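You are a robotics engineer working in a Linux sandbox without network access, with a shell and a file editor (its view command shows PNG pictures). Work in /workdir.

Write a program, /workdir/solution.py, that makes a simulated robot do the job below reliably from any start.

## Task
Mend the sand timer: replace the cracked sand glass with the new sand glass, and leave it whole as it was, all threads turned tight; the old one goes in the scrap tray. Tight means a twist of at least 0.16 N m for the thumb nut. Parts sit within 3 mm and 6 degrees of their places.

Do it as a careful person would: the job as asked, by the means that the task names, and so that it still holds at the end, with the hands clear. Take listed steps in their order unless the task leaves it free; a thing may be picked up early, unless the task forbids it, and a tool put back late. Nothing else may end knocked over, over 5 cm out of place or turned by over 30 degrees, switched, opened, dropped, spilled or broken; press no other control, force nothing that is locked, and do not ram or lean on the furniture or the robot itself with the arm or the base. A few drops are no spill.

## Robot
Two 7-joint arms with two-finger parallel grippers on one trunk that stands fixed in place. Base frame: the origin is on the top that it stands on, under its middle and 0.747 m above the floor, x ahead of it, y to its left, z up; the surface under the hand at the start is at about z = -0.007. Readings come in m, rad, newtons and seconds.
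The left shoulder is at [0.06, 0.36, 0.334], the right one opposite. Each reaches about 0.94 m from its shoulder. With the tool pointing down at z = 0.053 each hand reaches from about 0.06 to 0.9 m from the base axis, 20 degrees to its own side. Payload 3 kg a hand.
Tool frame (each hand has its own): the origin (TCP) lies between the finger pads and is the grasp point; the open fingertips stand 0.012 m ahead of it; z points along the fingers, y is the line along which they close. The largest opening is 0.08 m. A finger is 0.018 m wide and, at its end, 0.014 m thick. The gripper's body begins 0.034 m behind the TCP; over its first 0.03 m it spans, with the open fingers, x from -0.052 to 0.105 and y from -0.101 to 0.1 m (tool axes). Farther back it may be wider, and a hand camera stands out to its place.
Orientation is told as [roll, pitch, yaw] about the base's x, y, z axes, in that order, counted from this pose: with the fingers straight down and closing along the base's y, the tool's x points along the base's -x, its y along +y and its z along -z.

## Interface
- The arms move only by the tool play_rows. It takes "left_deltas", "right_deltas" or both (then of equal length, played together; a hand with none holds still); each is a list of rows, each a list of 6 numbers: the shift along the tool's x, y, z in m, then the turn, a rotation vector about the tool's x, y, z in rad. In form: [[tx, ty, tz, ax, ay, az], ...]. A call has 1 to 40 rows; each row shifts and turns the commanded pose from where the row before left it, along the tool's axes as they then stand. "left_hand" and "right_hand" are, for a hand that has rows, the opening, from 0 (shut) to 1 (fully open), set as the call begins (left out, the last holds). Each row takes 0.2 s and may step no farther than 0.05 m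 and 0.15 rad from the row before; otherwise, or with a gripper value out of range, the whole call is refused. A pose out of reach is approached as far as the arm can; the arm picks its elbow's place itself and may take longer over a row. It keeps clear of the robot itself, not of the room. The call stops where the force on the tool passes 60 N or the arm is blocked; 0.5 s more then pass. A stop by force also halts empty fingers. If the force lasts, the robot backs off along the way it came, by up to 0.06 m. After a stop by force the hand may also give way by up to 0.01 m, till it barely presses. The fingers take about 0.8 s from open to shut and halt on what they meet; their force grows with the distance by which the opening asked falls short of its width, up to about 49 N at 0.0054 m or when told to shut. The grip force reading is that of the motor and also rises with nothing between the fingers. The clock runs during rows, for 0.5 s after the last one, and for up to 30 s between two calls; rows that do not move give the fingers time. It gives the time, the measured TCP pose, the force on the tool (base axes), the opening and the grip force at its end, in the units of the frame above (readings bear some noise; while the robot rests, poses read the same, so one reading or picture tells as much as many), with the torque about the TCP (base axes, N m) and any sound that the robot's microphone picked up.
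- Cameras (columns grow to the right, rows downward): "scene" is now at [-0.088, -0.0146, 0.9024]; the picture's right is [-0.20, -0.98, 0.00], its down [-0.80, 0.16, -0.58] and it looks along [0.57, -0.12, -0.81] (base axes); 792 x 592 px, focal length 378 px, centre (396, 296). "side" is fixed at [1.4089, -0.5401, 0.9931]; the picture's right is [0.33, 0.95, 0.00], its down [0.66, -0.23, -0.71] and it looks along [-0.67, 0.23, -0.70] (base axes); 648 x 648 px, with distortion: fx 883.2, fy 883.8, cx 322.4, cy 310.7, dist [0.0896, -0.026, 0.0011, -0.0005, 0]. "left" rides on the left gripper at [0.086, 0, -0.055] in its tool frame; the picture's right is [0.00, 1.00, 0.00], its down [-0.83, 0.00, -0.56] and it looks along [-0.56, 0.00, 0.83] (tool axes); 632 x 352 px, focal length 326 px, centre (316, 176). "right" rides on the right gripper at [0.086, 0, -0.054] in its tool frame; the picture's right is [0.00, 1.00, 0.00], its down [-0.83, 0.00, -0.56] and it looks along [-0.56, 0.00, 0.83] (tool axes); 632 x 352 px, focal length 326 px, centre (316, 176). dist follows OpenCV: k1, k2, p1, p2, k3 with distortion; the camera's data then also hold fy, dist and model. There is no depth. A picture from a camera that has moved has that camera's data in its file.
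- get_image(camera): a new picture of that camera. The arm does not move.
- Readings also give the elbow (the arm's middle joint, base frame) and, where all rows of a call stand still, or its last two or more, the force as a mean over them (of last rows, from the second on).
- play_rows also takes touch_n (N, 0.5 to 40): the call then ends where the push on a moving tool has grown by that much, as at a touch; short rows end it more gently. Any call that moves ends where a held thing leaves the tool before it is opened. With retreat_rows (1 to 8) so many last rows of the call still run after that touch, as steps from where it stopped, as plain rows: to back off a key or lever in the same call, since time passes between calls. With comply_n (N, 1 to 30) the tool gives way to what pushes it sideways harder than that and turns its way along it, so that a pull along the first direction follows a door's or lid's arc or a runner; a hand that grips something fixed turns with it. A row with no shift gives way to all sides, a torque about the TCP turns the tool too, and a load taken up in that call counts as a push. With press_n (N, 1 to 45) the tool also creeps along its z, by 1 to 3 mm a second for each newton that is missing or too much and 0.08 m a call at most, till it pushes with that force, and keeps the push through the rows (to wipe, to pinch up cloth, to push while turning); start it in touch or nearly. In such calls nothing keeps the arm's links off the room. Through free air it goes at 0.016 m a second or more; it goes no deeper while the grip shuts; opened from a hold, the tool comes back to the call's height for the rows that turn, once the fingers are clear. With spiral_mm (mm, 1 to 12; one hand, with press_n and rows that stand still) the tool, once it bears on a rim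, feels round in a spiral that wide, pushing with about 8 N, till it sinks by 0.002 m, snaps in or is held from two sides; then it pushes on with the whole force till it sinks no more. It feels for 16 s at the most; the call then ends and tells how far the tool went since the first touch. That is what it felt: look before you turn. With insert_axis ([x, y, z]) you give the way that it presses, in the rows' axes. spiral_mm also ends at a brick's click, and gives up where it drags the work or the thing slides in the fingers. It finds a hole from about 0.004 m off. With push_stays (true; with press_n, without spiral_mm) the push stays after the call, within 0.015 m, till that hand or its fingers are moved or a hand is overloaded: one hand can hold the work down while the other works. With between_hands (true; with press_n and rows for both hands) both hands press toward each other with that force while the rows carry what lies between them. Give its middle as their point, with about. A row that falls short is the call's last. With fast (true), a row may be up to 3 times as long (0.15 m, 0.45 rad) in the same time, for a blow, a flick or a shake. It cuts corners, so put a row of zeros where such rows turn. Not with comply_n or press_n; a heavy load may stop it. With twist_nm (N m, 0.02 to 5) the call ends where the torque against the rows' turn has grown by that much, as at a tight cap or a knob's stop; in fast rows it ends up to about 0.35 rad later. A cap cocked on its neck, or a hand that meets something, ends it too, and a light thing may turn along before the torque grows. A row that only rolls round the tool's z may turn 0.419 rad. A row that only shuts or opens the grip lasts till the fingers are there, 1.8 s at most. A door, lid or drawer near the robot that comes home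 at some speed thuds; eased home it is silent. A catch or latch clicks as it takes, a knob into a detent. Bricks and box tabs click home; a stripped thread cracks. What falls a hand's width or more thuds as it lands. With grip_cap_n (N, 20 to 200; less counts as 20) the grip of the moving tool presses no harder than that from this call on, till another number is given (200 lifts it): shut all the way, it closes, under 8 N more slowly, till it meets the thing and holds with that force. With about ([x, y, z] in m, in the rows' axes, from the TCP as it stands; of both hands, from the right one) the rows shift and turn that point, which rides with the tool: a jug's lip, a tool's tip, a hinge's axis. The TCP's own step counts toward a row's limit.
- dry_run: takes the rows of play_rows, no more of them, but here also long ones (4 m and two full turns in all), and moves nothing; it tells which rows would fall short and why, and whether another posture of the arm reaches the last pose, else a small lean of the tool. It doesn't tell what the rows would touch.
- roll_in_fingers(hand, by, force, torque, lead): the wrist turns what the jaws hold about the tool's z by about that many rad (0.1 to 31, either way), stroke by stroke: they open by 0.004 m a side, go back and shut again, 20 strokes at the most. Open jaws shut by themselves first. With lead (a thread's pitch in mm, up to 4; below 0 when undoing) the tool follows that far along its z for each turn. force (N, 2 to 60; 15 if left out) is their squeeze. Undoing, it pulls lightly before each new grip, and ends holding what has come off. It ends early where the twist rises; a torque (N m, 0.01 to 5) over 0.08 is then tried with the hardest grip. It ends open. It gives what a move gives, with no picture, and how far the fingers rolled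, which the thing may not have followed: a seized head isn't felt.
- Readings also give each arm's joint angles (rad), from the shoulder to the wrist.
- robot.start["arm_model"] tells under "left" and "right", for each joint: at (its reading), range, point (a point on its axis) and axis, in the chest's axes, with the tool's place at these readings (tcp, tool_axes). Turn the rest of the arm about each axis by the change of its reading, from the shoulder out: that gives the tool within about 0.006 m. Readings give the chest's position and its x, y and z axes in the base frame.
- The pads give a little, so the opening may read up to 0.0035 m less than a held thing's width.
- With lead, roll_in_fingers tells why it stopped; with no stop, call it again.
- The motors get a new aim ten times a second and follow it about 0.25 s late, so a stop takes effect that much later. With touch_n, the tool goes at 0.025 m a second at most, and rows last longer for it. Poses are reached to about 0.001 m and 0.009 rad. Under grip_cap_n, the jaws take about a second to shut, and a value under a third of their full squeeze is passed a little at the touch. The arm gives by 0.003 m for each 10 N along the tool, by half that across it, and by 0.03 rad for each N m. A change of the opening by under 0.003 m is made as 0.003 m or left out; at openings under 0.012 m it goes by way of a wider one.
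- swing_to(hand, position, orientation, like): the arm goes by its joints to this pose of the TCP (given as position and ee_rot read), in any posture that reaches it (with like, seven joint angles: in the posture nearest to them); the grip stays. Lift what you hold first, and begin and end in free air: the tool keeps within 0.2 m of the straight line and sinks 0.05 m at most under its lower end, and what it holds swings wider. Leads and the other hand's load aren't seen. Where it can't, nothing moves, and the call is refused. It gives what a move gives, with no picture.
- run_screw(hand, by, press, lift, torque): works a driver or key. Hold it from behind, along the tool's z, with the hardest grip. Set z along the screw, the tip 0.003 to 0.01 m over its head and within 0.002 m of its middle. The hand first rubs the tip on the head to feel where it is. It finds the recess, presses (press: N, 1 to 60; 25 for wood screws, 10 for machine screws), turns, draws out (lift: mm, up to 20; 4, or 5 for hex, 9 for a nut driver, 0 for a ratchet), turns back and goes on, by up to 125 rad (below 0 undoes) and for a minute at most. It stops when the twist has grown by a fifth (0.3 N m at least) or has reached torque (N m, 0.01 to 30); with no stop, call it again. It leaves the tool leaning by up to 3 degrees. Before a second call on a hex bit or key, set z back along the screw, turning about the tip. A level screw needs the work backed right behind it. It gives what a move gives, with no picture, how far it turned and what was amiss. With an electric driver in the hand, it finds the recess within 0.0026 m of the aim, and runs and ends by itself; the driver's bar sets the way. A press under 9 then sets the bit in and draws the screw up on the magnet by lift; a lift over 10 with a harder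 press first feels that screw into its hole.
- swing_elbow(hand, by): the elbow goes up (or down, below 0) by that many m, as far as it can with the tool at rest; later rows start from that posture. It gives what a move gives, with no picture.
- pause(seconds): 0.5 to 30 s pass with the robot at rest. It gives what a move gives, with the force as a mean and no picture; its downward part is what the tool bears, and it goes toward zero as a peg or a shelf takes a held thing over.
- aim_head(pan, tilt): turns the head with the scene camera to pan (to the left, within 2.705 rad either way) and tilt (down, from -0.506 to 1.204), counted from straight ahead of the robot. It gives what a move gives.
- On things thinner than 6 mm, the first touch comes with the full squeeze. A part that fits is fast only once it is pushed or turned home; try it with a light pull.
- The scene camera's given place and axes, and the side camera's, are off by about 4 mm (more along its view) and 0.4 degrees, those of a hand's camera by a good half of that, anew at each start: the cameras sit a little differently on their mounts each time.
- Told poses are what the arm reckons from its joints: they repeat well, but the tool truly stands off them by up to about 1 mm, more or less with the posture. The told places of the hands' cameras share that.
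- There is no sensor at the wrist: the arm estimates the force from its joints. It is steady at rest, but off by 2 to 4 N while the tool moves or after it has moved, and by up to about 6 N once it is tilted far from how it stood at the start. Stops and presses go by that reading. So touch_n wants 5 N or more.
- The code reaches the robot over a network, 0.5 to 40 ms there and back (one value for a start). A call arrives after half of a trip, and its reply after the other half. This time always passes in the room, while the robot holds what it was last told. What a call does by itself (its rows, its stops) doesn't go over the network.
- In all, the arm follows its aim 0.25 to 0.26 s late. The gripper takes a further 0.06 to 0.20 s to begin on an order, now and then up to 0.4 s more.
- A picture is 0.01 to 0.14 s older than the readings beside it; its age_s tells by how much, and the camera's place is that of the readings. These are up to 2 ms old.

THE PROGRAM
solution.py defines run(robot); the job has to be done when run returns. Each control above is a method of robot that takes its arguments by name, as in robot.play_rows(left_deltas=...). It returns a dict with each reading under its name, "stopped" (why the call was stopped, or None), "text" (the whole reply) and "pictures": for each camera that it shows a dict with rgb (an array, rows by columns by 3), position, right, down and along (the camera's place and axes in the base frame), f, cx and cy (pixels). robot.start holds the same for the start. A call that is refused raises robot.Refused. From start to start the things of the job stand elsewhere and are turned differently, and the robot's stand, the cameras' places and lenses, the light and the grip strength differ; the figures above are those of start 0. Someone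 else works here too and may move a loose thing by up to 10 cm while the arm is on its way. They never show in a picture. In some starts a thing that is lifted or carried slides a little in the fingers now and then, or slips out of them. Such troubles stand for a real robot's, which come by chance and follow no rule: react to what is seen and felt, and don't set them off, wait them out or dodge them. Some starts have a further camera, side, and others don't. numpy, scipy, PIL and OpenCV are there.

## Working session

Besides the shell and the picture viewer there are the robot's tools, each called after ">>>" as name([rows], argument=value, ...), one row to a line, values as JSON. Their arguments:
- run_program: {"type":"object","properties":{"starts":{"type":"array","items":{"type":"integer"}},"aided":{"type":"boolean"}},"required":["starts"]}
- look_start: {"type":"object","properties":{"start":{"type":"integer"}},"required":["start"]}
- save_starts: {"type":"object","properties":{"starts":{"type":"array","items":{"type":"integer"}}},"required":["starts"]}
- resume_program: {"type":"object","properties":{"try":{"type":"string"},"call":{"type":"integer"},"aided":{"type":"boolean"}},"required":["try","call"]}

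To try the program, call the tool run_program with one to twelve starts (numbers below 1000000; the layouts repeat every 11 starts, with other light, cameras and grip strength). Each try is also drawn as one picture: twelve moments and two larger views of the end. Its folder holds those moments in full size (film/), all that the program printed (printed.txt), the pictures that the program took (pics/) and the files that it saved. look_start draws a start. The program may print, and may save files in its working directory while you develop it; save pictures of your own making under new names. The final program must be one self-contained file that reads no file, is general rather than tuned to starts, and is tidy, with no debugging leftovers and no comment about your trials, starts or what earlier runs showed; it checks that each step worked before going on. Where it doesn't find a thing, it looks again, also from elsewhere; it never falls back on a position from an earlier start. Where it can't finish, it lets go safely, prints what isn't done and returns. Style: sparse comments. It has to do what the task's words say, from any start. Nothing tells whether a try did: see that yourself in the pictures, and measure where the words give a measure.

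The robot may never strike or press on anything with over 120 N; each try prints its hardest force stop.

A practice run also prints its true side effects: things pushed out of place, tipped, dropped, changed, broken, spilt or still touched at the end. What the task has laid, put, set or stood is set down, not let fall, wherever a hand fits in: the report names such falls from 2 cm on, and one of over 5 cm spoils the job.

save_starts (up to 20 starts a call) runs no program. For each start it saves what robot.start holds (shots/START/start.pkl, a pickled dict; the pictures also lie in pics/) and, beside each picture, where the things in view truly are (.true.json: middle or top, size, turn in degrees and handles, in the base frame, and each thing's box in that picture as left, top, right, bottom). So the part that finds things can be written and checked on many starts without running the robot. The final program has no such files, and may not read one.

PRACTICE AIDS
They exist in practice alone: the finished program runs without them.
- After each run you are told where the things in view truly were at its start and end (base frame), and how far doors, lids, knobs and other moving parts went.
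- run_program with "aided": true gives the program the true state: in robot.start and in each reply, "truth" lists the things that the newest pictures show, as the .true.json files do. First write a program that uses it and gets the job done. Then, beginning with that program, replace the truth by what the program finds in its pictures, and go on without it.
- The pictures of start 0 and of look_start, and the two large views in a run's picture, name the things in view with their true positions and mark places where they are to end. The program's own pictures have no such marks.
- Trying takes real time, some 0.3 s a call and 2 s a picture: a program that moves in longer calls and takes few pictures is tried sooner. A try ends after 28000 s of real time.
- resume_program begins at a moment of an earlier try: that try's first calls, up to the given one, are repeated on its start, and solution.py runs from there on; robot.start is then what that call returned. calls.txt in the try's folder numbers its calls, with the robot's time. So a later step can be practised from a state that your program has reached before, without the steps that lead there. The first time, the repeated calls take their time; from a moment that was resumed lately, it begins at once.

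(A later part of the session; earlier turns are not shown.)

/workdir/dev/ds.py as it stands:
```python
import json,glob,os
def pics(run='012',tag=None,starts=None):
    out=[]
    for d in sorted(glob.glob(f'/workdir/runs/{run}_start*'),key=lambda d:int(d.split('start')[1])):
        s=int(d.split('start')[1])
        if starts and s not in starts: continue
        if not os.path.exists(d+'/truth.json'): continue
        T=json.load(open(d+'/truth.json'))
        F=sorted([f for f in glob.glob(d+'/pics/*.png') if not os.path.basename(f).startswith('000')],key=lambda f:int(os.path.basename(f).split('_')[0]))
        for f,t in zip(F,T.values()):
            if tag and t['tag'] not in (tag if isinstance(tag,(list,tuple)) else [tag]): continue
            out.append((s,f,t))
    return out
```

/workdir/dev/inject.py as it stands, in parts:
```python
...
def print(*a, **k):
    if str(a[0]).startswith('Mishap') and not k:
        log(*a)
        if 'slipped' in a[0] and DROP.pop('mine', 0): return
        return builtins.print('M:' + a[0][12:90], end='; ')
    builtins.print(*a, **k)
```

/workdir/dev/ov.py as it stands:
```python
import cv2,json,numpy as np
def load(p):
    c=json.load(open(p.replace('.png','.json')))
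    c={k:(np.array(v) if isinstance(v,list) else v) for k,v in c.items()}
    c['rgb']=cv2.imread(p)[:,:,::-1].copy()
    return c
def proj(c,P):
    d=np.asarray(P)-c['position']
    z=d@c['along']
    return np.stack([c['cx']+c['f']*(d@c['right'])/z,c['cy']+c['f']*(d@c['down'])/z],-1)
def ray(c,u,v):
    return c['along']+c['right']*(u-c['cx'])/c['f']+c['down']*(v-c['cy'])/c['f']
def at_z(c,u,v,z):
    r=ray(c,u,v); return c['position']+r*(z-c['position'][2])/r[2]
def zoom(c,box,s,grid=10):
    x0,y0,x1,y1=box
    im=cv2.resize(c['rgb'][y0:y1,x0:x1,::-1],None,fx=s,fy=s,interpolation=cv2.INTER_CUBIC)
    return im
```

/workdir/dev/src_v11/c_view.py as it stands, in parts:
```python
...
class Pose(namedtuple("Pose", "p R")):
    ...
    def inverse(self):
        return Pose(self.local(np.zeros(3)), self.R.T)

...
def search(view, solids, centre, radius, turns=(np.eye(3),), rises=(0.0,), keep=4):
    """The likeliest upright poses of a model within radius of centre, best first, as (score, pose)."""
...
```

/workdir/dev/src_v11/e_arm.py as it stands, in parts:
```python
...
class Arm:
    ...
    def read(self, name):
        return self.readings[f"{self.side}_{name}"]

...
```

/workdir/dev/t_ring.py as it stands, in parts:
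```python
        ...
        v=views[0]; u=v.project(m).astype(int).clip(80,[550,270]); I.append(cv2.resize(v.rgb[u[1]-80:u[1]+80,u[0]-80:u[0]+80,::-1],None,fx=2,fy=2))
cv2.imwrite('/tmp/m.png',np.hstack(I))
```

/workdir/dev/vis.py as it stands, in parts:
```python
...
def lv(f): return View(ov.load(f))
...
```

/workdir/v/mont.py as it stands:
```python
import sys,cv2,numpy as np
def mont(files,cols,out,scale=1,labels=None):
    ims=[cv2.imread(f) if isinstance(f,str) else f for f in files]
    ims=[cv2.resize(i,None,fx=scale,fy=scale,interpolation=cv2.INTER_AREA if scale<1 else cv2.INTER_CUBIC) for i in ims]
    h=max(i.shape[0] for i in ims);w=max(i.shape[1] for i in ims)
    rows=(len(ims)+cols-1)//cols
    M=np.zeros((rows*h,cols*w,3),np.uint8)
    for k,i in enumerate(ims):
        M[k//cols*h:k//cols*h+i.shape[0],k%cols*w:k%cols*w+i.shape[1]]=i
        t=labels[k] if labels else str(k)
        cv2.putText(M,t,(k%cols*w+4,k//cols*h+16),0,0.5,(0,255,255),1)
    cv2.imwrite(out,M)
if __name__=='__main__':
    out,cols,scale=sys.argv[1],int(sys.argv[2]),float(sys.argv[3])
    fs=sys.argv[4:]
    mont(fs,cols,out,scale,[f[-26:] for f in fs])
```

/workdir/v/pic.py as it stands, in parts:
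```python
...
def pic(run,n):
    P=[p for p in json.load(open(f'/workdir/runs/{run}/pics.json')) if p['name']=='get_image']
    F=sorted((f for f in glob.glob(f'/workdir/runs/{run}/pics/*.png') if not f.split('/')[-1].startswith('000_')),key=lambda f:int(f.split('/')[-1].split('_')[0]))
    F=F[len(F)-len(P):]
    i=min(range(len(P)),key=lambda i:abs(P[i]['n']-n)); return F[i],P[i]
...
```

>>> run_program(starts=[90,91,92,93,94,95,96,97,98,99,100,101])

```text
start 90: the program ran to its end; ended at 1787 s after 1209 calls; force stops 0; side effects: none; picture: runs/056_start90/film.png
truly, at the start (base frame, m): timer frame middle [0.363, 0.07, 0.081], turned 110.0 degrees; new sand glass middle [0.436, 0.282, 0.062], turned -157.0 degrees; top plate middle [0.363, 0.07, 0.159], turned 110.0 degrees; thumb nut middle [0.321, 0.055, 0.166], turned 110.0 degrees; thumb nut middle [0.398, 0.041, 0.166], turned 110.0 degrees; thumb nut middle [0.371, 0.115, 0.166], turned 110.0 degrees; cracked sand glass middle [0.363, 0.07, 0.084], turned 110.0 degrees; scrap tray top [0.391, -0.261, 0.0], turned 54.0 degrees; spares board middle [0.472, 0.322, 0.003], turned 75.0 degrees; scrap tray middle [0.391, -0.261, 0.011], turned 54.0 degrees
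truly, at the end (base frame, m): timer frame middle [0.362, 0.07, 0.081], turned 110.0 degrees; new sand glass middle [0.363, 0.07, 0.084], turned -168.0 degrees; top plate middle [0.362, 0.069, 0.159], turned 110.0 degrees; thumb nut middle [0.32, 0.055, 0.166], turned -27.0 degrees; thumb nut middle [0.397, 0.041, 0.166], turned 56.0 degrees; thumb nut middle [0.37, 0.114, 0.166], turned 101.0 degrees; cracked sand glass middle [0.391, -0.261, 0.058], turned 71.0 degrees; scrap tray top [0.391, -0.261, 0.0], turned 54.0 degrees; polishing cloth middle [0.35, 0.616, 0.023], its own corners [[0.365, 0.6, -0.003], [0.334, 0.709, 0.004], [0.323, 0.558, 0.048], [0.322, 0.499, -0.003]], 19% lying open
The sand timer is mended.

start 91: the program ran to its end; ended at 1739 s after 1181 calls; force stops 0; side effects: none; picture: runs/056_start91/film.png
truly, at the start (base frame, m): timer frame middle [0.544, 0.058, 0.081], turned 61.0 degrees; new sand glass middle [0.501, 0.269, 0.062], turned -107.0 degrees; top plate middle [0.544, 0.058, 0.16], turned 61.0 degrees; thumb nut middle [0.504, 0.079, 0.167], turned 61.0 degrees; thumb nut middle [0.545, 0.013, 0.167], turned 61.0 degrees; thumb nut middle [0.582, 0.081, 0.167], turned 61.0 degrees; cracked sand glass middle [0.544, 0.058, 0.084], turned 61.0 degrees; scrap tray top [0.497, -0.222, 0.0], turned 103.0 degrees; spares board middle [0.509, 0.312, 0.003], turned 89.0 degrees; scrap tray middle [0.497, -0.222, 0.011], turned 103.0 degrees
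truly, at the end (base frame, m): timer frame middle [0.543, 0.058, 0.081], turned 61.0 degrees; new sand glass middle [0.543, 0.058, 0.084], turned -46.0 degrees; cork cup middle [0.542, 0.058, 0.141], turned 3.0 degrees; top plate middle [0.543, 0.058, 0.16], turned 61.0 degrees; thumb nut middle [0.503, 0.079, 0.167], turned 170.0 degrees; thumb nut middle [0.544, 0.013, 0.167], turned 104.0 degrees; thumb nut middle [0.581, 0.081, 0.167], turned 10.0 degrees; cracked sand glass middle [0.499, -0.221, 0.058], turned -50.0 degrees; scrap tray top [0.497, -0.222, 0.0], turned 103.0 degrees; polishing cloth middle [0.352, 0.603, 0.023], its own corners [[0.367, 0.587, -0.003], [0.336, 0.697, 0.004], [0.325, 0.545, 0.049], [0.323, 0.487, -0.003]], 19% lying open
The sand timer is mended.

start 92: the program ran to its end; ended at 1886 s after 1272 calls; force stops 0; side effects: none; picture: runs/056_start92/film.png
truly, at the start (base frame, m): timer frame middle [0.36, 0.055, 0.083], turned 123.0 degrees; new sand glass middle [0.419, 0.228, 0.064], turned 56.0 degrees; top plate middle [0.36, 0.054, 0.161], turned 123.0 degrees; thumb nut middle [0.322, 0.03, 0.168], turned 123.0 degrees; thumb nut middle [0.4, 0.034, 0.168], turned 123.0 degrees; thumb nut middle [0.357, 0.099, 0.168], turned 123.0 degrees; cracked sand glass middle [0.36, 0.055, 0.086], turned 123.0 degrees; scrap tray top [0.414, -0.284, 0.002], turned 112.0 degrees; spares board middle [0.439, 0.283, 0.005], turned 97.0 degrees; scrap tray middle [0.414, -0.284, 0.013], turned 112.0 degrees
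truly, at the end (base frame, m): timer frame middle [0.36, 0.054, 0.083], turned 123.0 degrees; new sand glass middle [0.36, 0.055, 0.086], turned 40.0 degrees; top plate middle [0.359, 0.055, 0.161], turned 123.0 degrees; thumb nut middle [0.322, 0.029, 0.168], turned 85.0 degrees; thumb nut middle [0.4, 0.034, 0.168], turned 116.0 degrees; thumb nut middle [0.357, 0.099, 0.168], turned 42.0 degrees; cracked sand glass middle [0.417, -0.283, 0.06], turned 60.0 degrees; scrap tray top [0.414, -0.284, 0.002], turned 112.0 degrees
Mishap: the first thumb nut slipped out of the fingers
The sand timer is mended.

start 93: the program ran to its end; ended at 1695 s after 1199 calls; force stops 0; side effects: none; picture: runs/056_start93/film.png
truly, at the start (base frame, m): timer frame middle [0.472, -0.207, 0.081], turned 170.0 degrees; new sand glass middle [0.343, 0.013, 0.061], turned 110.0 degrees; top plate middle [0.472, -0.207, 0.159], turned 170.0 degrees; thumb nut middle [0.465, -0.251, 0.166], turned 170.0 degrees; thumb nut middle [0.514, -0.191, 0.166], turned 170.0 degrees; thumb nut middle [0.437, -0.178, 0.166], turned 170.0 degrees; cracked sand glass middle [0.472, -0.207, 0.083], turned 170.0 degrees; scrap tray top [0.754, -0.346, -0.001], turned 108.0 degrees; timer leaflet middle [0.278, -0.292, 0.128], turned 137.0 degrees
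truly, at the end (base frame, m): timer frame middle [0.473, -0.207, 0.081], turned 170.0 degrees; new sand glass middle [0.473, -0.207, 0.083], turned 61.0 degrees; top plate middle [0.473, -0.208, 0.159], turned 169.0 degrees; thumb nut middle [0.465, -0.251, 0.166], turned 140.0 degrees; thumb nut middle [0.515, -0.192, 0.166], turned 62.0 degrees; thumb nut middle [0.439, -0.178, 0.166], turned 117.0 degrees; cracked sand glass middle [0.754, -0.346, 0.057], turned 170.0 degrees; scrap tray top [0.754, -0.346, -0.001], turned 108.0 degrees
The sand timer is mended.

start 94: the program ran to its end; ended at 1838 s after 1254 calls; force stops 0; side effects: none; picture: runs/056_start94/film.png
truly, at the start (base frame, m): timer frame middle [0.425, -0.062, 0.077], turned 112.0 degrees; new sand glass middle [0.54, 0.219, 0.058], turned 4.0 degrees; top plate middle [0.425, -0.062, 0.155], turned 112.0 degrees; thumb nut middle [0.383, -0.079, 0.162], turned 112.0 degrees; thumb nut middle [0.46, -0.089, 0.162], turned 112.0 degrees; thumb nut middle [0.431, -0.017, 0.162], turned 112.0 degrees; cracked sand glass middle [0.425, -0.062, 0.08], turned 112.0 degrees; scrap tray top [0.502, -0.276, -0.004], turned 67.0 degrees; spares board middle [0.516, 0.294, -0.001], turned 82.0 degrees; scrap tray middle [0.502, -0.276, 0.007], turned 67.0 degrees
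truly, at the end (base frame, m): timer frame middle [0.426, -0.061, 0.077], turned 112.0 degrees; new sand glass middle [0.426, -0.061, 0.08], turned -114.0 degrees; top plate middle [0.426, -0.062, 0.155], turned 112.0 degrees; thumb nut middle [0.384, -0.078, 0.162], turned 67.0 degrees; thumb nut middle [0.461, -0.089, 0.162], turned 8.0 degrees; thumb nut middle [0.432, -0.017, 0.162], turned -8.0 degrees; cracked sand glass middle [0.503, -0.276, 0.054], turned 60.0 degrees; scrap tray top [0.502, -0.276, -0.004], turned 67.0 degrees; polishing cloth middle [0.359, 0.565, 0.019], its own corners [[0.374, 0.549, -0.007], [0.343, 0.658, 0.0], [0.332, 0.507, 0.044], [0.33, 0.448, -0.007]], 19% lying open
Mishap: the first thumb nut can't be gripped
The sand timer is mended.

start 95: the program ran to its end; ended at 1803 s after 1227 calls; force stops 0; side effects: none; picture: runs/056_start95/film.png
truly, at the start (base frame, m): timer frame middle [0.499, 0.13, 0.081], turned 133.0 degrees; new sand glass middle [0.411, 0.318, 0.061], turned -158.0 degrees; top plate middle [0.498, 0.13, 0.159], turned 133.0 degrees; thumb nut middle [0.466, 0.099, 0.166], turned 133.0 degrees; thumb nut middle [0.542, 0.117, 0.166], turned 133.0 degrees; thumb nut middle [0.488, 0.174, 0.166], turned 133.0 degrees; cracked sand glass middle [0.499, 0.13, 0.083], turned 133.0 degrees; scrap tray top [0.49, -0.223, -0.001], turned 104.0 degrees; spares board middle [0.439, 0.363, 0.002], turned 88.0 degrees; scrap tray middle [0.49, -0.223, 0.01], turned 104.0 degrees
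truly, at the end (base frame, m): timer frame middle [0.498, 0.13, 0.081], turned 134.0 degrees; new sand glass middle [0.498, 0.13, 0.083], turned -145.0 degrees; top plate middle [0.498, 0.13, 0.159], turned 134.0 degrees; thumb nut middle [0.465, 0.099, 0.166], turned 109.0 degrees; thumb nut middle [0.541, 0.118, 0.166], turned -7.0 degrees; thumb nut middle [0.487, 0.174, 0.166], turned 91.0 degrees; cracked sand glass middle [0.49, -0.224, 0.057], turned 70.0 degrees; scrap tray top [0.49, -0.223, -0.001], turned 104.0 degrees; polishing cloth middle [0.337, 0.627, 0.023], its own corners [[0.352, 0.612, -0.004], [0.319, 0.721, 0.004], [0.312, 0.569, 0.048], [0.311, 0.51, -0.004]], 19% lying open
Mishap: the second thumb nut slipped out of the fingers
The sand timer is mended.

start 96: the program ran to its end; ended at 1834 s after 1228 calls; force stops 0; side effects: none; picture: runs/056_start96/film.png
truly, at the start (base frame, m): timer frame middle [0.498, -0.215, 0.075], turned 59.0 degrees; new sand glass middle [0.362, -0.012, 0.056], turned -26.0 degrees; top plate middle [0.498, -0.215, 0.154], turned 59.0 degrees; thumb nut middle [0.459, -0.192, 0.161], turned 59.0 degrees; thumb nut middle [0.497, -0.26, 0.161], turned 59.0 degrees; thumb nut middle [0.537, -0.193, 0.161], turned 59.0 degrees; cracked sand glass middle [0.498, -0.215, 0.078], turned 59.0 degrees; scrap tray top [0.661, -0.448, -0.006], turned 126.0 degrees; timer leaflet middle [0.249, -0.305, 0.123], turned 130.0 degrees; scrap tray middle [0.661, -0.448, 0.005], turned 126.0 degrees
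truly, at the end (base frame, m): timer frame middle [0.499, -0.215, 0.075], turned 59.0 degrees; new sand glass middle [0.499, -0.214, 0.078], turned -68.0 degrees; top plate middle [0.499, -0.215, 0.153], turned 59.0 degrees; thumb nut middle [0.46, -0.192, 0.16], turned -142.0 degrees; thumb nut middle [0.499, -0.26, 0.16], turned 6.0 degrees; thumb nut middle [0.538, -0.193, 0.16], turned 19.0 degrees; cracked sand glass middle [0.661, -0.44, 0.018], turned 121.0 degrees; scrap tray top [0.661, -0.448, -0.006], turned 125.0 degrees
Mishap: the second thumb nut slipped out of the fingers
Mishap: the cracked glass isn't seen in the tray
The sand timer is mended.

start 97: the program ran to its end; ended at 2352 s after 1524 calls; force stops 0; side effects: none; picture: runs/056_start97/film.png
truly, at the start (base frame, m): timer frame middle [0.448, -0.053, 0.076], turned 48.0 degrees; new sand glass middle [0.372, 0.283, 0.057], turned 82.0 degrees; top plate middle [0.448, -0.053, 0.154], turned 48.0 degrees; thumb nut middle [0.415, -0.023, 0.161], turned 48.0 degrees; thumb nut middle [0.439, -0.097, 0.161], turned 48.0 degrees; thumb nut middle [0.491, -0.039, 0.161], turned 48.0 degrees; cracked sand glass middle [0.448, -0.053, 0.079], turned 48.0 degrees; scrap tray top [0.517, -0.245, -0.005], turned 63.0 degrees; scrap tray middle [0.517, -0.245, 0.006], turned 63.0 degrees
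truly, at the end (base frame, m): timer frame middle [0.437, -0.065, 0.076], turned 25.0 degrees; new sand glass middle [0.464, -0.153, 0.014], turned -92.0 degrees; cork cup middle [0.438, 0.101, -0.004], turned 119.0 degrees; top plate middle [0.42, -0.359, 0.004], turned -68.0 degrees; thumb nut middle [0.561, 0.122, 0.001], turned -153.0 degrees; thumb nut middle [0.54, -0.36, 0.001], turned -150.0 degrees; thumb nut middle [0.44, 0.202, 0.001], turned -134.0 degrees; cracked sand glass middle [0.516, -0.246, 0.053], turned -58.0 degrees; scrap tray top [0.515, -0.25, -0.005], turned 66.0 degrees
Mishap: the cup doesn't go into its place
Mishap: the cup doesn't go into its place
Mishap: the cup doesn't go into its place
Mishap: the cup doesn't go into its place
Mishap: the cup doesn't go into its place
Mishap: the cup doesn't go into its place
Mishap: the cup doesn't go into its place
Stopped: the cup doesn't go into its place
Not done: the cup isn't in its place; the top plate isn't in its place; the first thumb nut isn't felt to be tight; the second thumb nut isn't felt to be tight; the third thumb nut isn't felt to be tight

start 98: the program ran to its end; ended at 1740 s after 1183 calls; force stops 0; side effects: none; picture: runs/056_start98/film.png
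truly, at the start (base frame, m): timer frame middle [0.503, 0.062, 0.079], turned 133.0 degrees; new sand glass middle [0.433, 0.357, 0.06], turned 76.0 degrees; top plate middle [0.503, 0.062, 0.157], turned 133.0 degrees; thumb nut middle [0.47, 0.031, 0.164], turned 133.0 degrees; thumb nut middle [0.546, 0.049, 0.164], turned 133.0 degrees; thumb nut middle [0.493, 0.106, 0.164], turned 133.0 degrees; cracked sand glass middle [0.503, 0.062, 0.082], turned 133.0 degrees; scrap tray top [0.514, -0.151, -0.002], turned 130.0 degrees; scrap tray middle [0.514, -0.151, 0.009], turned 130.0 degrees; spares board middle [0.418, 0.416, 0.001], turned 95.0 degrees
truly, at the end (base frame, m): timer frame middle [0.503, 0.063, 0.079], turned 133.0 degrees; new sand glass middle [0.503, 0.063, 0.082], turned -41.0 degrees; cork cup middle [0.503, 0.064, 0.139], turned 135.0 degrees; top plate middle [0.504, 0.062, 0.157], turned 133.0 degrees; thumb nut middle [0.471, 0.032, 0.164], turned 77.0 degrees; thumb nut middle [0.546, 0.05, 0.164], turned 48.0 degrees; thumb nut middle [0.493, 0.107, 0.164], turned 85.0 degrees; cracked sand glass middle [0.515, -0.15, 0.056], turned -160.0 degrees; scrap tray top [0.514, -0.151, -0.002], turned 130.0 degrees
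The sand timer is mended.

start 99: the program ran to its end; ended at 1669 s after 1161 calls; force stops 0; side effects: none; picture: runs/056_start99/film.png
truly, at the start (base frame, m): timer frame middle [0.501, -0.275, 0.078], turned 107.0 degrees; new sand glass middle [0.351, 0.007, 0.059], turned 42.0 degrees; top plate middle [0.501, -0.275, 0.157], turned 107.0 degrees; thumb nut middle [0.458, -0.288, 0.164], turned 107.0 degrees; thumb nut middle [0.534, -0.306, 0.164], turned 107.0 degrees; thumb nut middle [0.511, -0.232, 0.164], turned 107.0 degrees; cracked sand glass middle [0.501, -0.275, 0.081], turned 107.0 degrees; scrap tray top [0.726, -0.397, -0.003], turned 141.0 degrees; timer leaflet middle [0.331, -0.377, 0.126], turned 131.0 degrees; spares board middle [0.322, 0.069, 0.0], turned 137.0 degrees
truly, at the end (base frame, m): timer frame middle [0.501, -0.275, 0.078], turned 106.0 degrees; new sand glass middle [0.501, -0.274, 0.081], turned -71.0 degrees; top plate middle [0.501, -0.275, 0.157], turned 106.0 degrees; thumb nut middle [0.458, -0.288, 0.164], turned 83.0 degrees; thumb nut middle [0.534, -0.306, 0.164], turned 58.0 degrees; thumb nut middle [0.511, -0.232, 0.164], turned 60.0 degrees; cracked sand glass middle [0.725, -0.395, 0.055], turned 170.0 degrees; scrap tray top [0.726, -0.397, -0.003], turned 141.0 degrees
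The sand timer is mended.

start 100: the program ran to its end; ended at 1762 s after 1217 calls; force stops 0; side effects: none; picture: runs/056_start100/film.png
truly, at the start (base frame, m): timer frame middle [0.441, -0.2, 0.083], turned 115.0 degrees; new sand glass middle [0.322, -0.063, 0.064], turned 76.0 degrees; top plate middle [0.441, -0.2, 0.161], turned 115.0 degrees; thumb nut middle [0.401, -0.219, 0.168], turned 115.0 degrees; thumb nut middle [0.478, -0.225, 0.168], turned 115.0 degrees; thumb nut middle [0.445, -0.155, 0.168], turned 115.0 degrees; cracked sand glass middle [0.441, -0.2, 0.086], turned 115.0 degrees; scrap tray top [0.67, -0.399, 0.002], turned 137.0 degrees; scrap tray middle [0.67, -0.399, 0.013], turned 137.0 degrees
truly, at the end (base frame, m): timer frame middle [0.443, -0.2, 0.083], turned 116.0 degrees; new sand glass middle [0.443, -0.199, 0.086], turned -38.0 degrees; top plate middle [0.443, -0.199, 0.161], turned 116.0 degrees; thumb nut middle [0.402, -0.219, 0.168], turned 67.0 degrees; thumb nut middle [0.48, -0.225, 0.168], turned -64.0 degrees; thumb nut middle [0.446, -0.155, 0.168], turned 79.0 degrees; cracked sand glass middle [0.669, -0.399, 0.06], turned 169.0 degrees; scrap tray top [0.67, -0.399, 0.002], turned 137.0 degrees
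Mishap: the first thumb nut slipped out of the fingers
The sand timer is mended.

start 101: the program ran to its end; ended at 1907 s after 1358 calls; force stops 0; side effects: none; picture: runs/056_start101/film.png
truly, at the start (base frame, m): timer frame middle [0.363, 0.07, 0.081], turned 110.0 degrees; new sand glass middle [0.436, 0.282, 0.062], turned -157.0 degrees; top plate middle [0.363, 0.07, 0.159], turned 110.0 degrees; thumb nut middle [0.321, 0.055, 0.166], turned 110.0 degrees; thumb nut middle [0.398, 0.041, 0.166], turned 110.0 degrees; thumb nut middle [0.371, 0.115, 0.166], turned 110.0 degrees; cracked sand glass middle [0.363, 0.07, 0.084], turned 110.0 degrees; scrap tray top [0.391, -0.261, 0.0], turned 54.0 degrees; spares board middle [0.472, 0.322, 0.003], turned 75.0 degrees; scrap tray middle [0.391, -0.261, 0.011], turned 54.0 degrees
truly, at the end (base frame, m): timer frame middle [0.362, 0.069, 0.081], turned 110.0 degrees; new sand glass middle [0.362, 0.069, 0.084], turned -167.0 degrees; top plate middle [0.362, 0.07, 0.159], turned 109.0 degrees; thumb nut middle [0.32, 0.054, 0.166], turned -74.0 degrees; thumb nut middle [0.397, 0.04, 0.166], turned 58.0 degrees; thumb nut middle [0.37, 0.114, 0.166], turned 56.0 degrees; cracked sand glass middle [0.392, -0.26, 0.058], turned 70.0 degrees; scrap tray top [0.391, -0.261, 0.0], turned 54.0 degrees; polishing cloth middle [0.35, 0.616, 0.023], its own corners [[0.365, 0.6, -0.003], [0.334, 0.709, 0.004], [0.323, 0.558, 0.048], [0.322, 0.499, -0.003]], 19% lying open
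Mishap: the first thumb nut doesn't meet its stud
Mishap: the second thumb nut doesn't meet its stud
Mishap: the third thumb nut doesn't meet its stud
The sand timer is mended.
```

View /workdir/runs/056_start97/film.png

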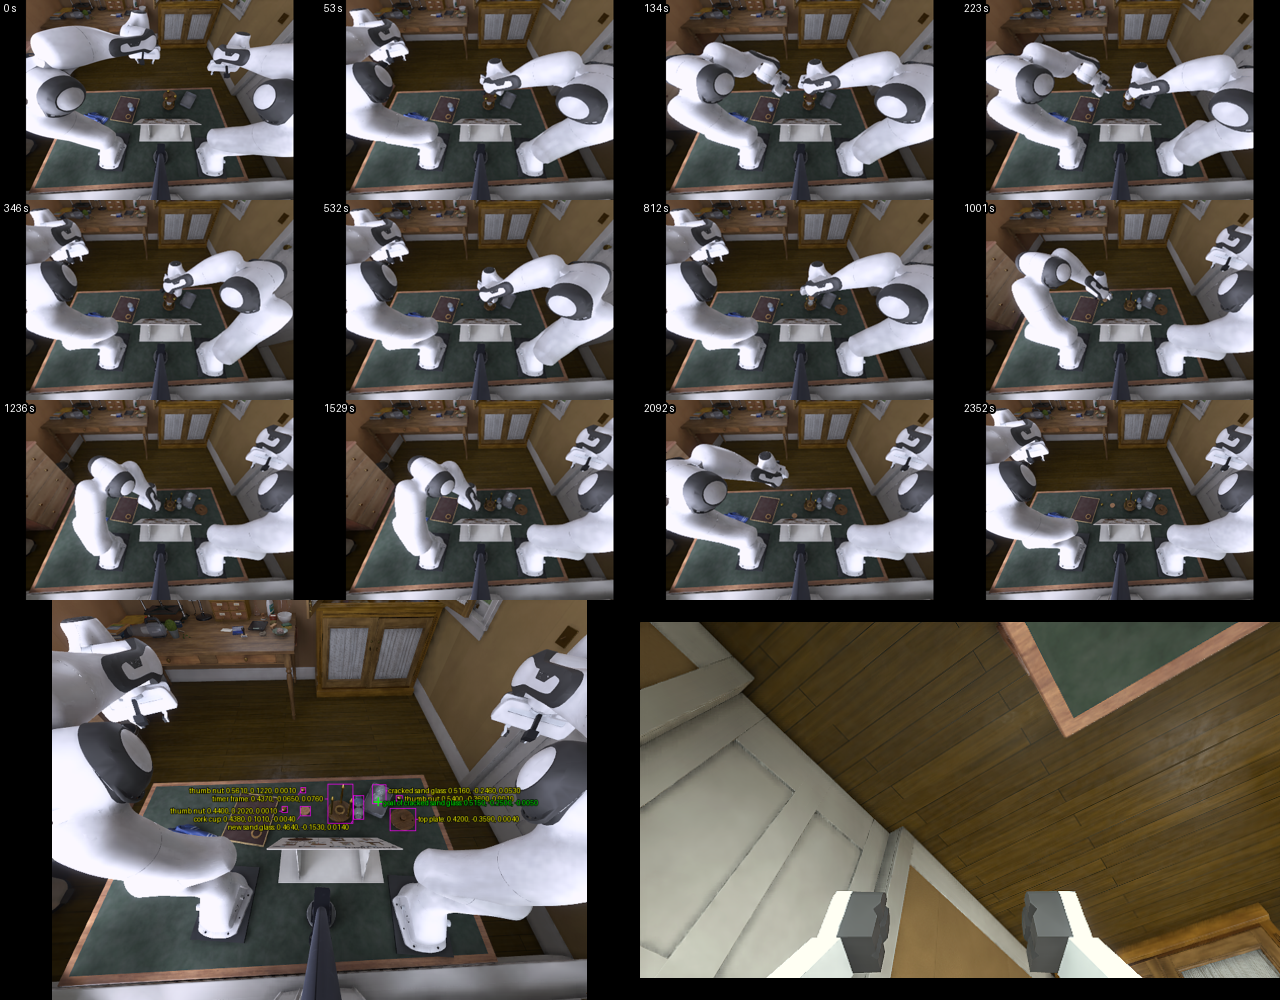

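```bash
cd /workdir/runs/056_start97; ls | head; ls pics | wc -l; ls pics | head -12; head -12 calls.txt | cut -c1-220; cat pics/$(ls pics | grep json | sed -n 30p) | head -c 900
```

```text
calls.txt
film
film.png
pics
printed.txt
solution.py
634
000_left.json
000_left.png
000_right.json
000_right.png
000_scene.json
000_scene.png
000_side.json
000_side.png
004_scene.json
004_scene.png
011_right.json
011_right.png
1 3.1 s play_rows
2 5.1 s play_rows
3 5.1 s get_image
4 14.2 s play_rows
5 18.5 s play_rows
6 19.8 s swing_to
7 20.8 s play_rows
8 20.8 s get_image
9 37.0 s play_rows
10 38.5 s play_rows
11 38.5 s get_image
12 40.5 s play_rows
{"position": [0.486, 0.0057, 0.2548], "right": [0.8229, -0.5682, 0.0006], "down": [-0.4699, -0.6797, 0.5632], "along": [-0.3196, -0.4638, -0.8264], "f": 326.0, "cx": 316.0, "cy": 176.0, "age_s": 0.045}
```

```bash
cd /workdir/v; cat > tp.py <<'E'
# pictures of a clean run between two times: tp.py RUN cols scale t0 t1 [every]
import sys,glob,cv2,numpy as np
run,cols,s,t0,t1=sys.argv[1],int(sys.argv[2]),float(sys.argv[3]),float(sys.argv[4]),float(sys.argv[5]); ev=int(sys.argv[6]) if len(sys.argv)>6 else 1
C=[l.split() for l in open(f'/workdir/runs/{run}/calls.txt') if 'get_image' in l]
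F=sorted((f for f in glob.glob(f'/workdir/runs/{run}/pics/*.png') if '/000_' not in f),key=lambda f:int(f.split('/')[-1].split('_')[0]))
I=[]
for c,f in [(c,f) for c,f in zip(C,F) if t0<=float(c[1])<=t1][::ev]:
    im=cv2.resize(cv2.imread(f),(int(632*s),int(352*s)),interpolation=cv2.INTER_AREA); cv2.putText(im,f'#{c[0]} {c[1]} {f.split("_")[-1][0]}',(3,14),0,0.5,(0,255,255),1); I.append(im)
print(len(C),len(F),len(I)); I+=[I[0]*0]*(-len(I)%cols)
cv2.imwrite('/tmp/m.png',np.vstack([np.hstack(I[k:k+cols]) for k in range(0,len(I),cols)]))
E
python tp.py 056_start97 4 0.65 900 1010
```

```text
313 313 14
```

View /tmp/m.png

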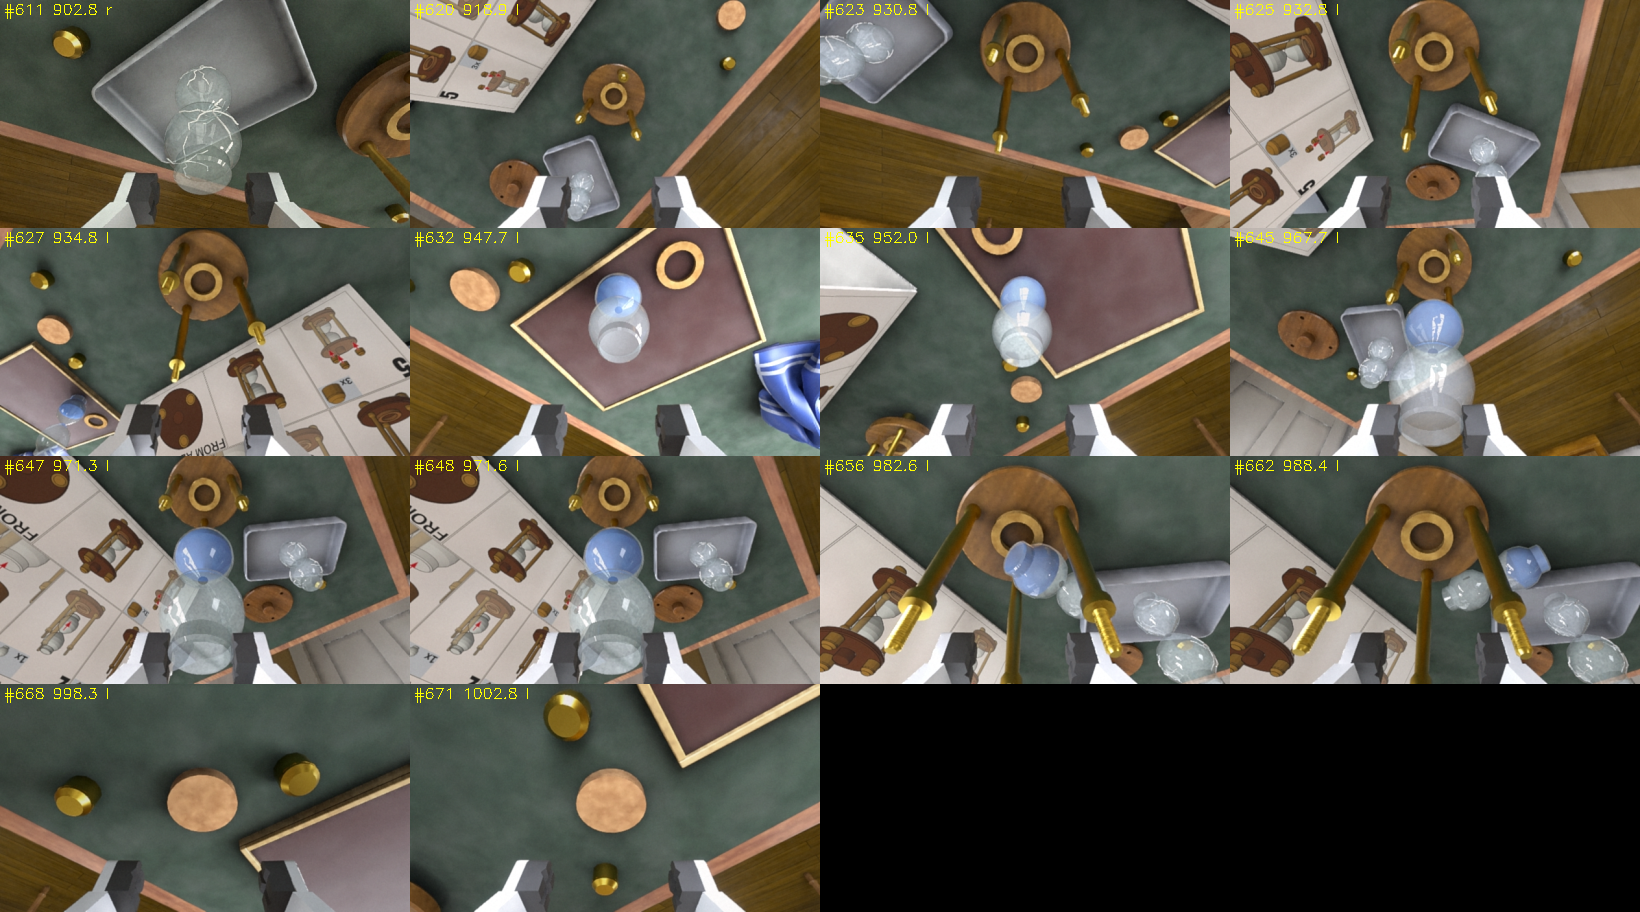

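```bash
cd /workdir; export OMP_NUM_THREADS=1 OPENBLAS_NUM_THREADS=1; sed -n 630,666p runs/056_start97/calls.txt | tr '\n' ';'; cat > dev/cl.py <<'E'
exec(open('/workdir/dev/vis.py').read())
def cpics(run):
    C=[l.split() for l in open(f'/workdir/runs/{run}/calls.txt') if 'get_image' in l]
    F=sorted((f for f in glob.glob(f'/workdir/runs/{run}/pics/*.png') if '/000_' not in f),key=lambda f:int(f.split('/')[-1].split('_')[0]))
    return {int(c[0]):f for c,f in zip(C,F)}
CAM=Pose(np.array([-0.086,0,0.055]),Rotation.from_matrix(np.array([[0,1,0],[0.83,0,0.56],[0.56,0,-0.83]]).T*1.0).as_matrix()) if False else None
def hand_of(v):
    a=math.atan2(0.5632,0.8264); R=np.array([[0,1,0],[math.cos(a),0,math.sin(a)],[math.sin(a),0,-math.cos(a)]]).T
    return v.camera@Pose(np.array([-0.086,0,0.055]),R).inverse()
E
cat > /tmp/a.py <<'E'
exec(open('/workdir/dev/cl.py').read())
P=cpics('056_start97')
for n in (632,635,645,647,648,656,662):
    h=hand_of(lv(P[n])); print(n,P[n][-14:],(h.p*1000).round(1),round(math.degrees(h.yaw),1),round(math.degrees(h.tilt),1))
I=[cv2.resize(cv2.imread(P[n])[:,166:466],None,fx=2,fy=2,interpolation=cv2.INTER_CUBIC) for n in (645,648,656)]
cv2.imwrite('/tmp/m.png',np.hstack(I))
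E
python /tmp/a.py; grep -n "> fit new" -A22 runs/052_start64/log.txt | grep -v "~" | sed 's/ H \[[^]]*\]//' | cut -c1-200
```

```text
630 946.7 s play_rows;631 947.6 s play_rows;632 947.7 s get_image;633 950.8 s play_rows;634 951.9 s swing_to;635 952.0 s get_image;636 953.4 s play_rows;637 956.3 s play_rows;638 957.5 s play_rows;639 959.8 s play_rows;640 960.9 s play_rows;641 961.9 s play_rows;642 965.4 s play_rows;643 966.8 s swing_to;644 967.7 s play_rows;645 967.7 s get_image;646 971.3 s play_rows;647 971.3 s get_image;648 971.6 s get_image;649 972.6 s play_rows;650 975.5 s play_rows;651 978.1 s play_rows;652 979.4 s play_rows;653 980.3 s play_rows;654 981.2 s play_rows;655 982.6 s play_rows;656 982.6 s get_image;657 984.2 s play_rows;658 985.1 s play_rows;659 986.1 s play_rows;660 987.0 s play_rows;661 988.3 s play_rows;662 988.4 s get_image;663 989.8 s play_rows;664 990.8 s play_rows;665 995.8 s play_rows;666 997.2 s swing_to;632 s/685_left.png [377.4 282.3 177.2] 49.9 0.2
635 s/689_left.png [372.6 284.2 176.7] -40.0 0.3
645 s/699_left.png [441.3 -67.7 304.6] -33.9 0.1
647 s/701_left.png [441.6 -68.3 304.5] -123.6 0.2
648 s/702_left.png [441.5 -68.4 304.4] -123.6 0.2
656 s/710_left.png [441.8 -68.  151.8] -123.6 0.7
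662 s/716_left.png [441.9 -68.3 151.2] -123.6 0.7
1402:> fit new glass
1403- . 658 t957 l 2 [0.0,0.0,-13.6] 0.00 > p [371.4,283.0,173.2] [0.0,0.2,-40.1] F [-0.7,-1.0,-0.7] Tz0.07 q [0.24,-0.39,-0.00] o29.0 g59
1405- . 659 t961 l 15 [-267.4,-213.7,-148.9] -0.05 > p [448.4,-51.9,321.8] [-0.3,0.0,-37.1] F [0.4,-0.9,-1.5] Tz0.15 q [0.48,0.07,0.34] o29.0 g59
1407- . 660 swing_to left [0.66,0.06,0.15,2.02,-0.01,1.06,0.17]
1408- . 661 t963 l 2 [-0.0,-0.0,18.0] 0.00 > p [448.4,-51.4,304.8] [-0.2,0.0,-37.1] F [-0.1,-1.5,-1.1] Tz0.20 q [0.66,0.08,0.15] o29.0 g60
1410- . 662 get_image left timer[449,-52,76]y23 new s[448,-51,244]y83 cork [501,180,-4]y-17 top p[421,-379,4]y-71 thumb[421,201,1]y-119 thumb[561,141,1]y-108 thumb[401,-280,1]y158 crack[515,-246,53]y-
1411- = recognise view662 timer 0.008 -> True s0.72 [448.1,-51.3,-10.4]y-6.9
1412- . 663 t966 l 12 [0.5,-0.1,0.0] 1.57 > p [448.2,-51.4,304.6] [0.1,0.0,-126.7] F [-1.0,-2.0,-1.8] Tz0.10 q [0.59,0.08,0.23] o29.0 g59
1414- . 664 get_image left timer[449,-52,76]y23 new s[449,-51,244]y-7 cork [501,180,-4]y-17 top p[421,-379,4]y-71 thumb[421,201,1]y-119 thumb[561,141,1]y-108 thumb[401,-280,1]y158 crack[515,-246,53]y-
1415- = pinpoint timer station -> (view662 view664) [448.4,-51.4,-10.4]y-7.0 ERR[-0.6,0.6,-1.1]y0.0 t0
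1416- . 665 get_image left timer[449,-52,76]y23 new s[449,-51,244]y-7 cork [501,180,-4]y-17 top p[421,-379,4]y-71 thumb[421,201,1]y-119 thumb[561,141,1]y-108 thumb[401,-280,1]y158 crack[515,-246,53]y-
1417- = gauge -> None held [-1.8,0.2,-118.9]y40.1t0.6 TRUE [-0.8,0.2,-118.6]t0
1418- . 666 t968 l 2 [-0.5,0.1,-0.2] -0.00 > p [448.3,-51.3,305.1] [0.1,-0.8,-126.7] F [1.0,-1.9,-1.1] Tz0.11 q [0.59,0.08,0.23] o29.0 g59
1420- . 667 t971 l 12 [1.7,-0.1,152.1] 0.00 > p [448.2,-51.6,152.6] [0.1,-0.7,-126.7] F [-1.1,-0.8,-1.2] Tz0.18 q [0.59,0.32,0.22] o29.0 g59
1422- . 668 t973 l 11 [0.2,-0.0,18.1] 0.00 uch_n=5 > p [448.5,-52.3,139.5] [0.1,-0.7,-126.7] F [0.5,-2.1,-0.8] Tz0.12 q [0.60,0.34,0.21] o29.0 g59 stopped in row 11 (left hand): the force on the tool 
1424- . 669 t974 l 4 [0.1,-0.0,5.0] 0.00 uch_n=5 > p [448.7,-52.6,139.5] [0.1,-0.7,-126.7] F [-1.7,-2.7,-0.3] Tz0.09 q [0.60,0.35,0.21] o29.0 g59 stopped in row 4 (left hand): the force on the tool ch
```

View /tmp/m.png

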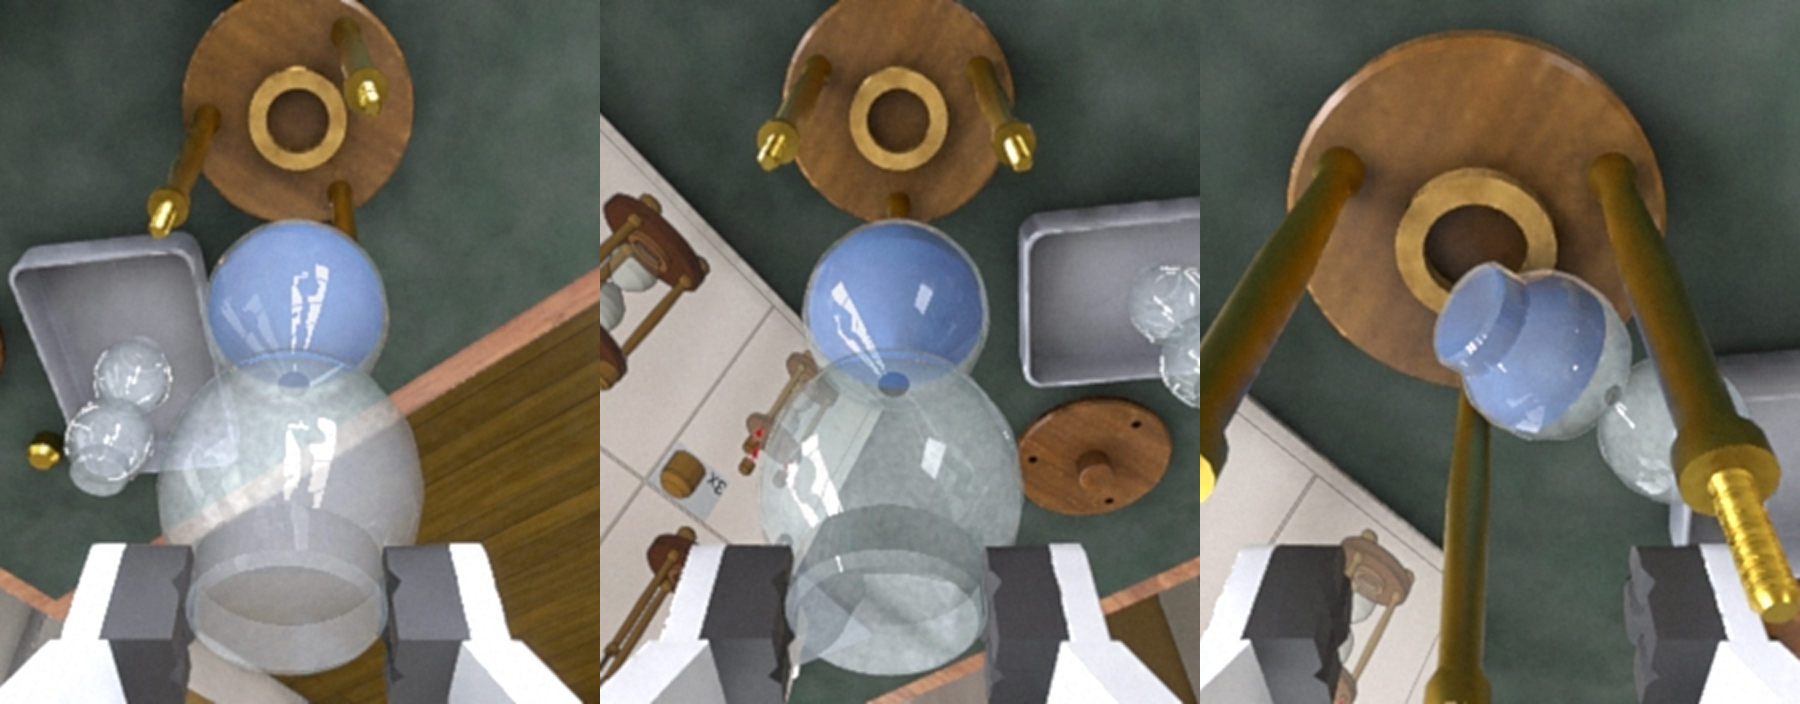

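```bash
cd /workdir; cat > v/cling.py <<'E'
import glob,re,numpy as np,sys,collections
S=collections.defaultdict(list)
for f in sorted(glob.glob('/workdir/runs/%s/log.txt'%sys.argv[1])):
    L=open(f).read().split('\n')
    for i,l in enumerate(L):
        if '> let_go' in l:
            ind=len(l)-len(l.lstrip()); blk=[]
            for m in L[i+1:]:
                if len(m)-len(m.lstrip())<=ind: break
                blk.append(m)
            ctx=next(m.split()[1] for m in L[i::-1] if re.search(r'> (fit|park|scrap)',m))
            off=[(re.search(r'view\d+ (.*?) \[',m)[1],re.search(r'-> \[(.*?)\]',m)[1]) for m in blk if '= offset' in m]
            if off: S[(off[0][0].split()[-1]+off[0][0][0]*('glass' in off[0][0]),ctx)].append((f.split('/')[-2].replace('_start','s'),i+1,[o[1] for o in off]))
for k,v in S.items():
    bad=[x for x in v if len(x[2])>1]; print(k,len(v),len(bad))
    if 'glass' in k[0] or len(sys.argv)>2:
        for x in bad: print('   ',*x)
E
python v/cling.py '0[45]*'
```

```text
('1', 'park') 4 0
('2', 'park') 3 0
('3', 'park') 2 0
('glassn', 'park') 1 0
('nut', 'park') 194 2
('plate', 'park') 54 0
('cup', 'park') 52 6
('glassc', 'scrap') 50 5
    044s29 1347 ['-1.5,-1.5,0.0', '-1.5,0.0,0.0']
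    047s38 1293 ['1.0,-2.0,0.0', '1.0,-0.5,0.0']
    048s33 1303 ['1.5,-1.5,0.0', '1.5,-1.5,0.0']
    052s57 1525 ['0.5,-3.5,0.0', '0.5,0.0,0.0']
    055s88 1973 ['0.0,-7.0,0.0', '-0.5,-0.5,0.0']
('glassn', 'fit') 47 1
    048s37 1409 ['-1.5,-2.0,0.0', '-1.0,-1.5,0.0']
('cup', 'fit') 47 2
('plate', 'fit') 45 0
```

```bash
cd /workdir/v; python tp.py 056_start96 5 0.5 960 1060
```

```text
228 228 14
```

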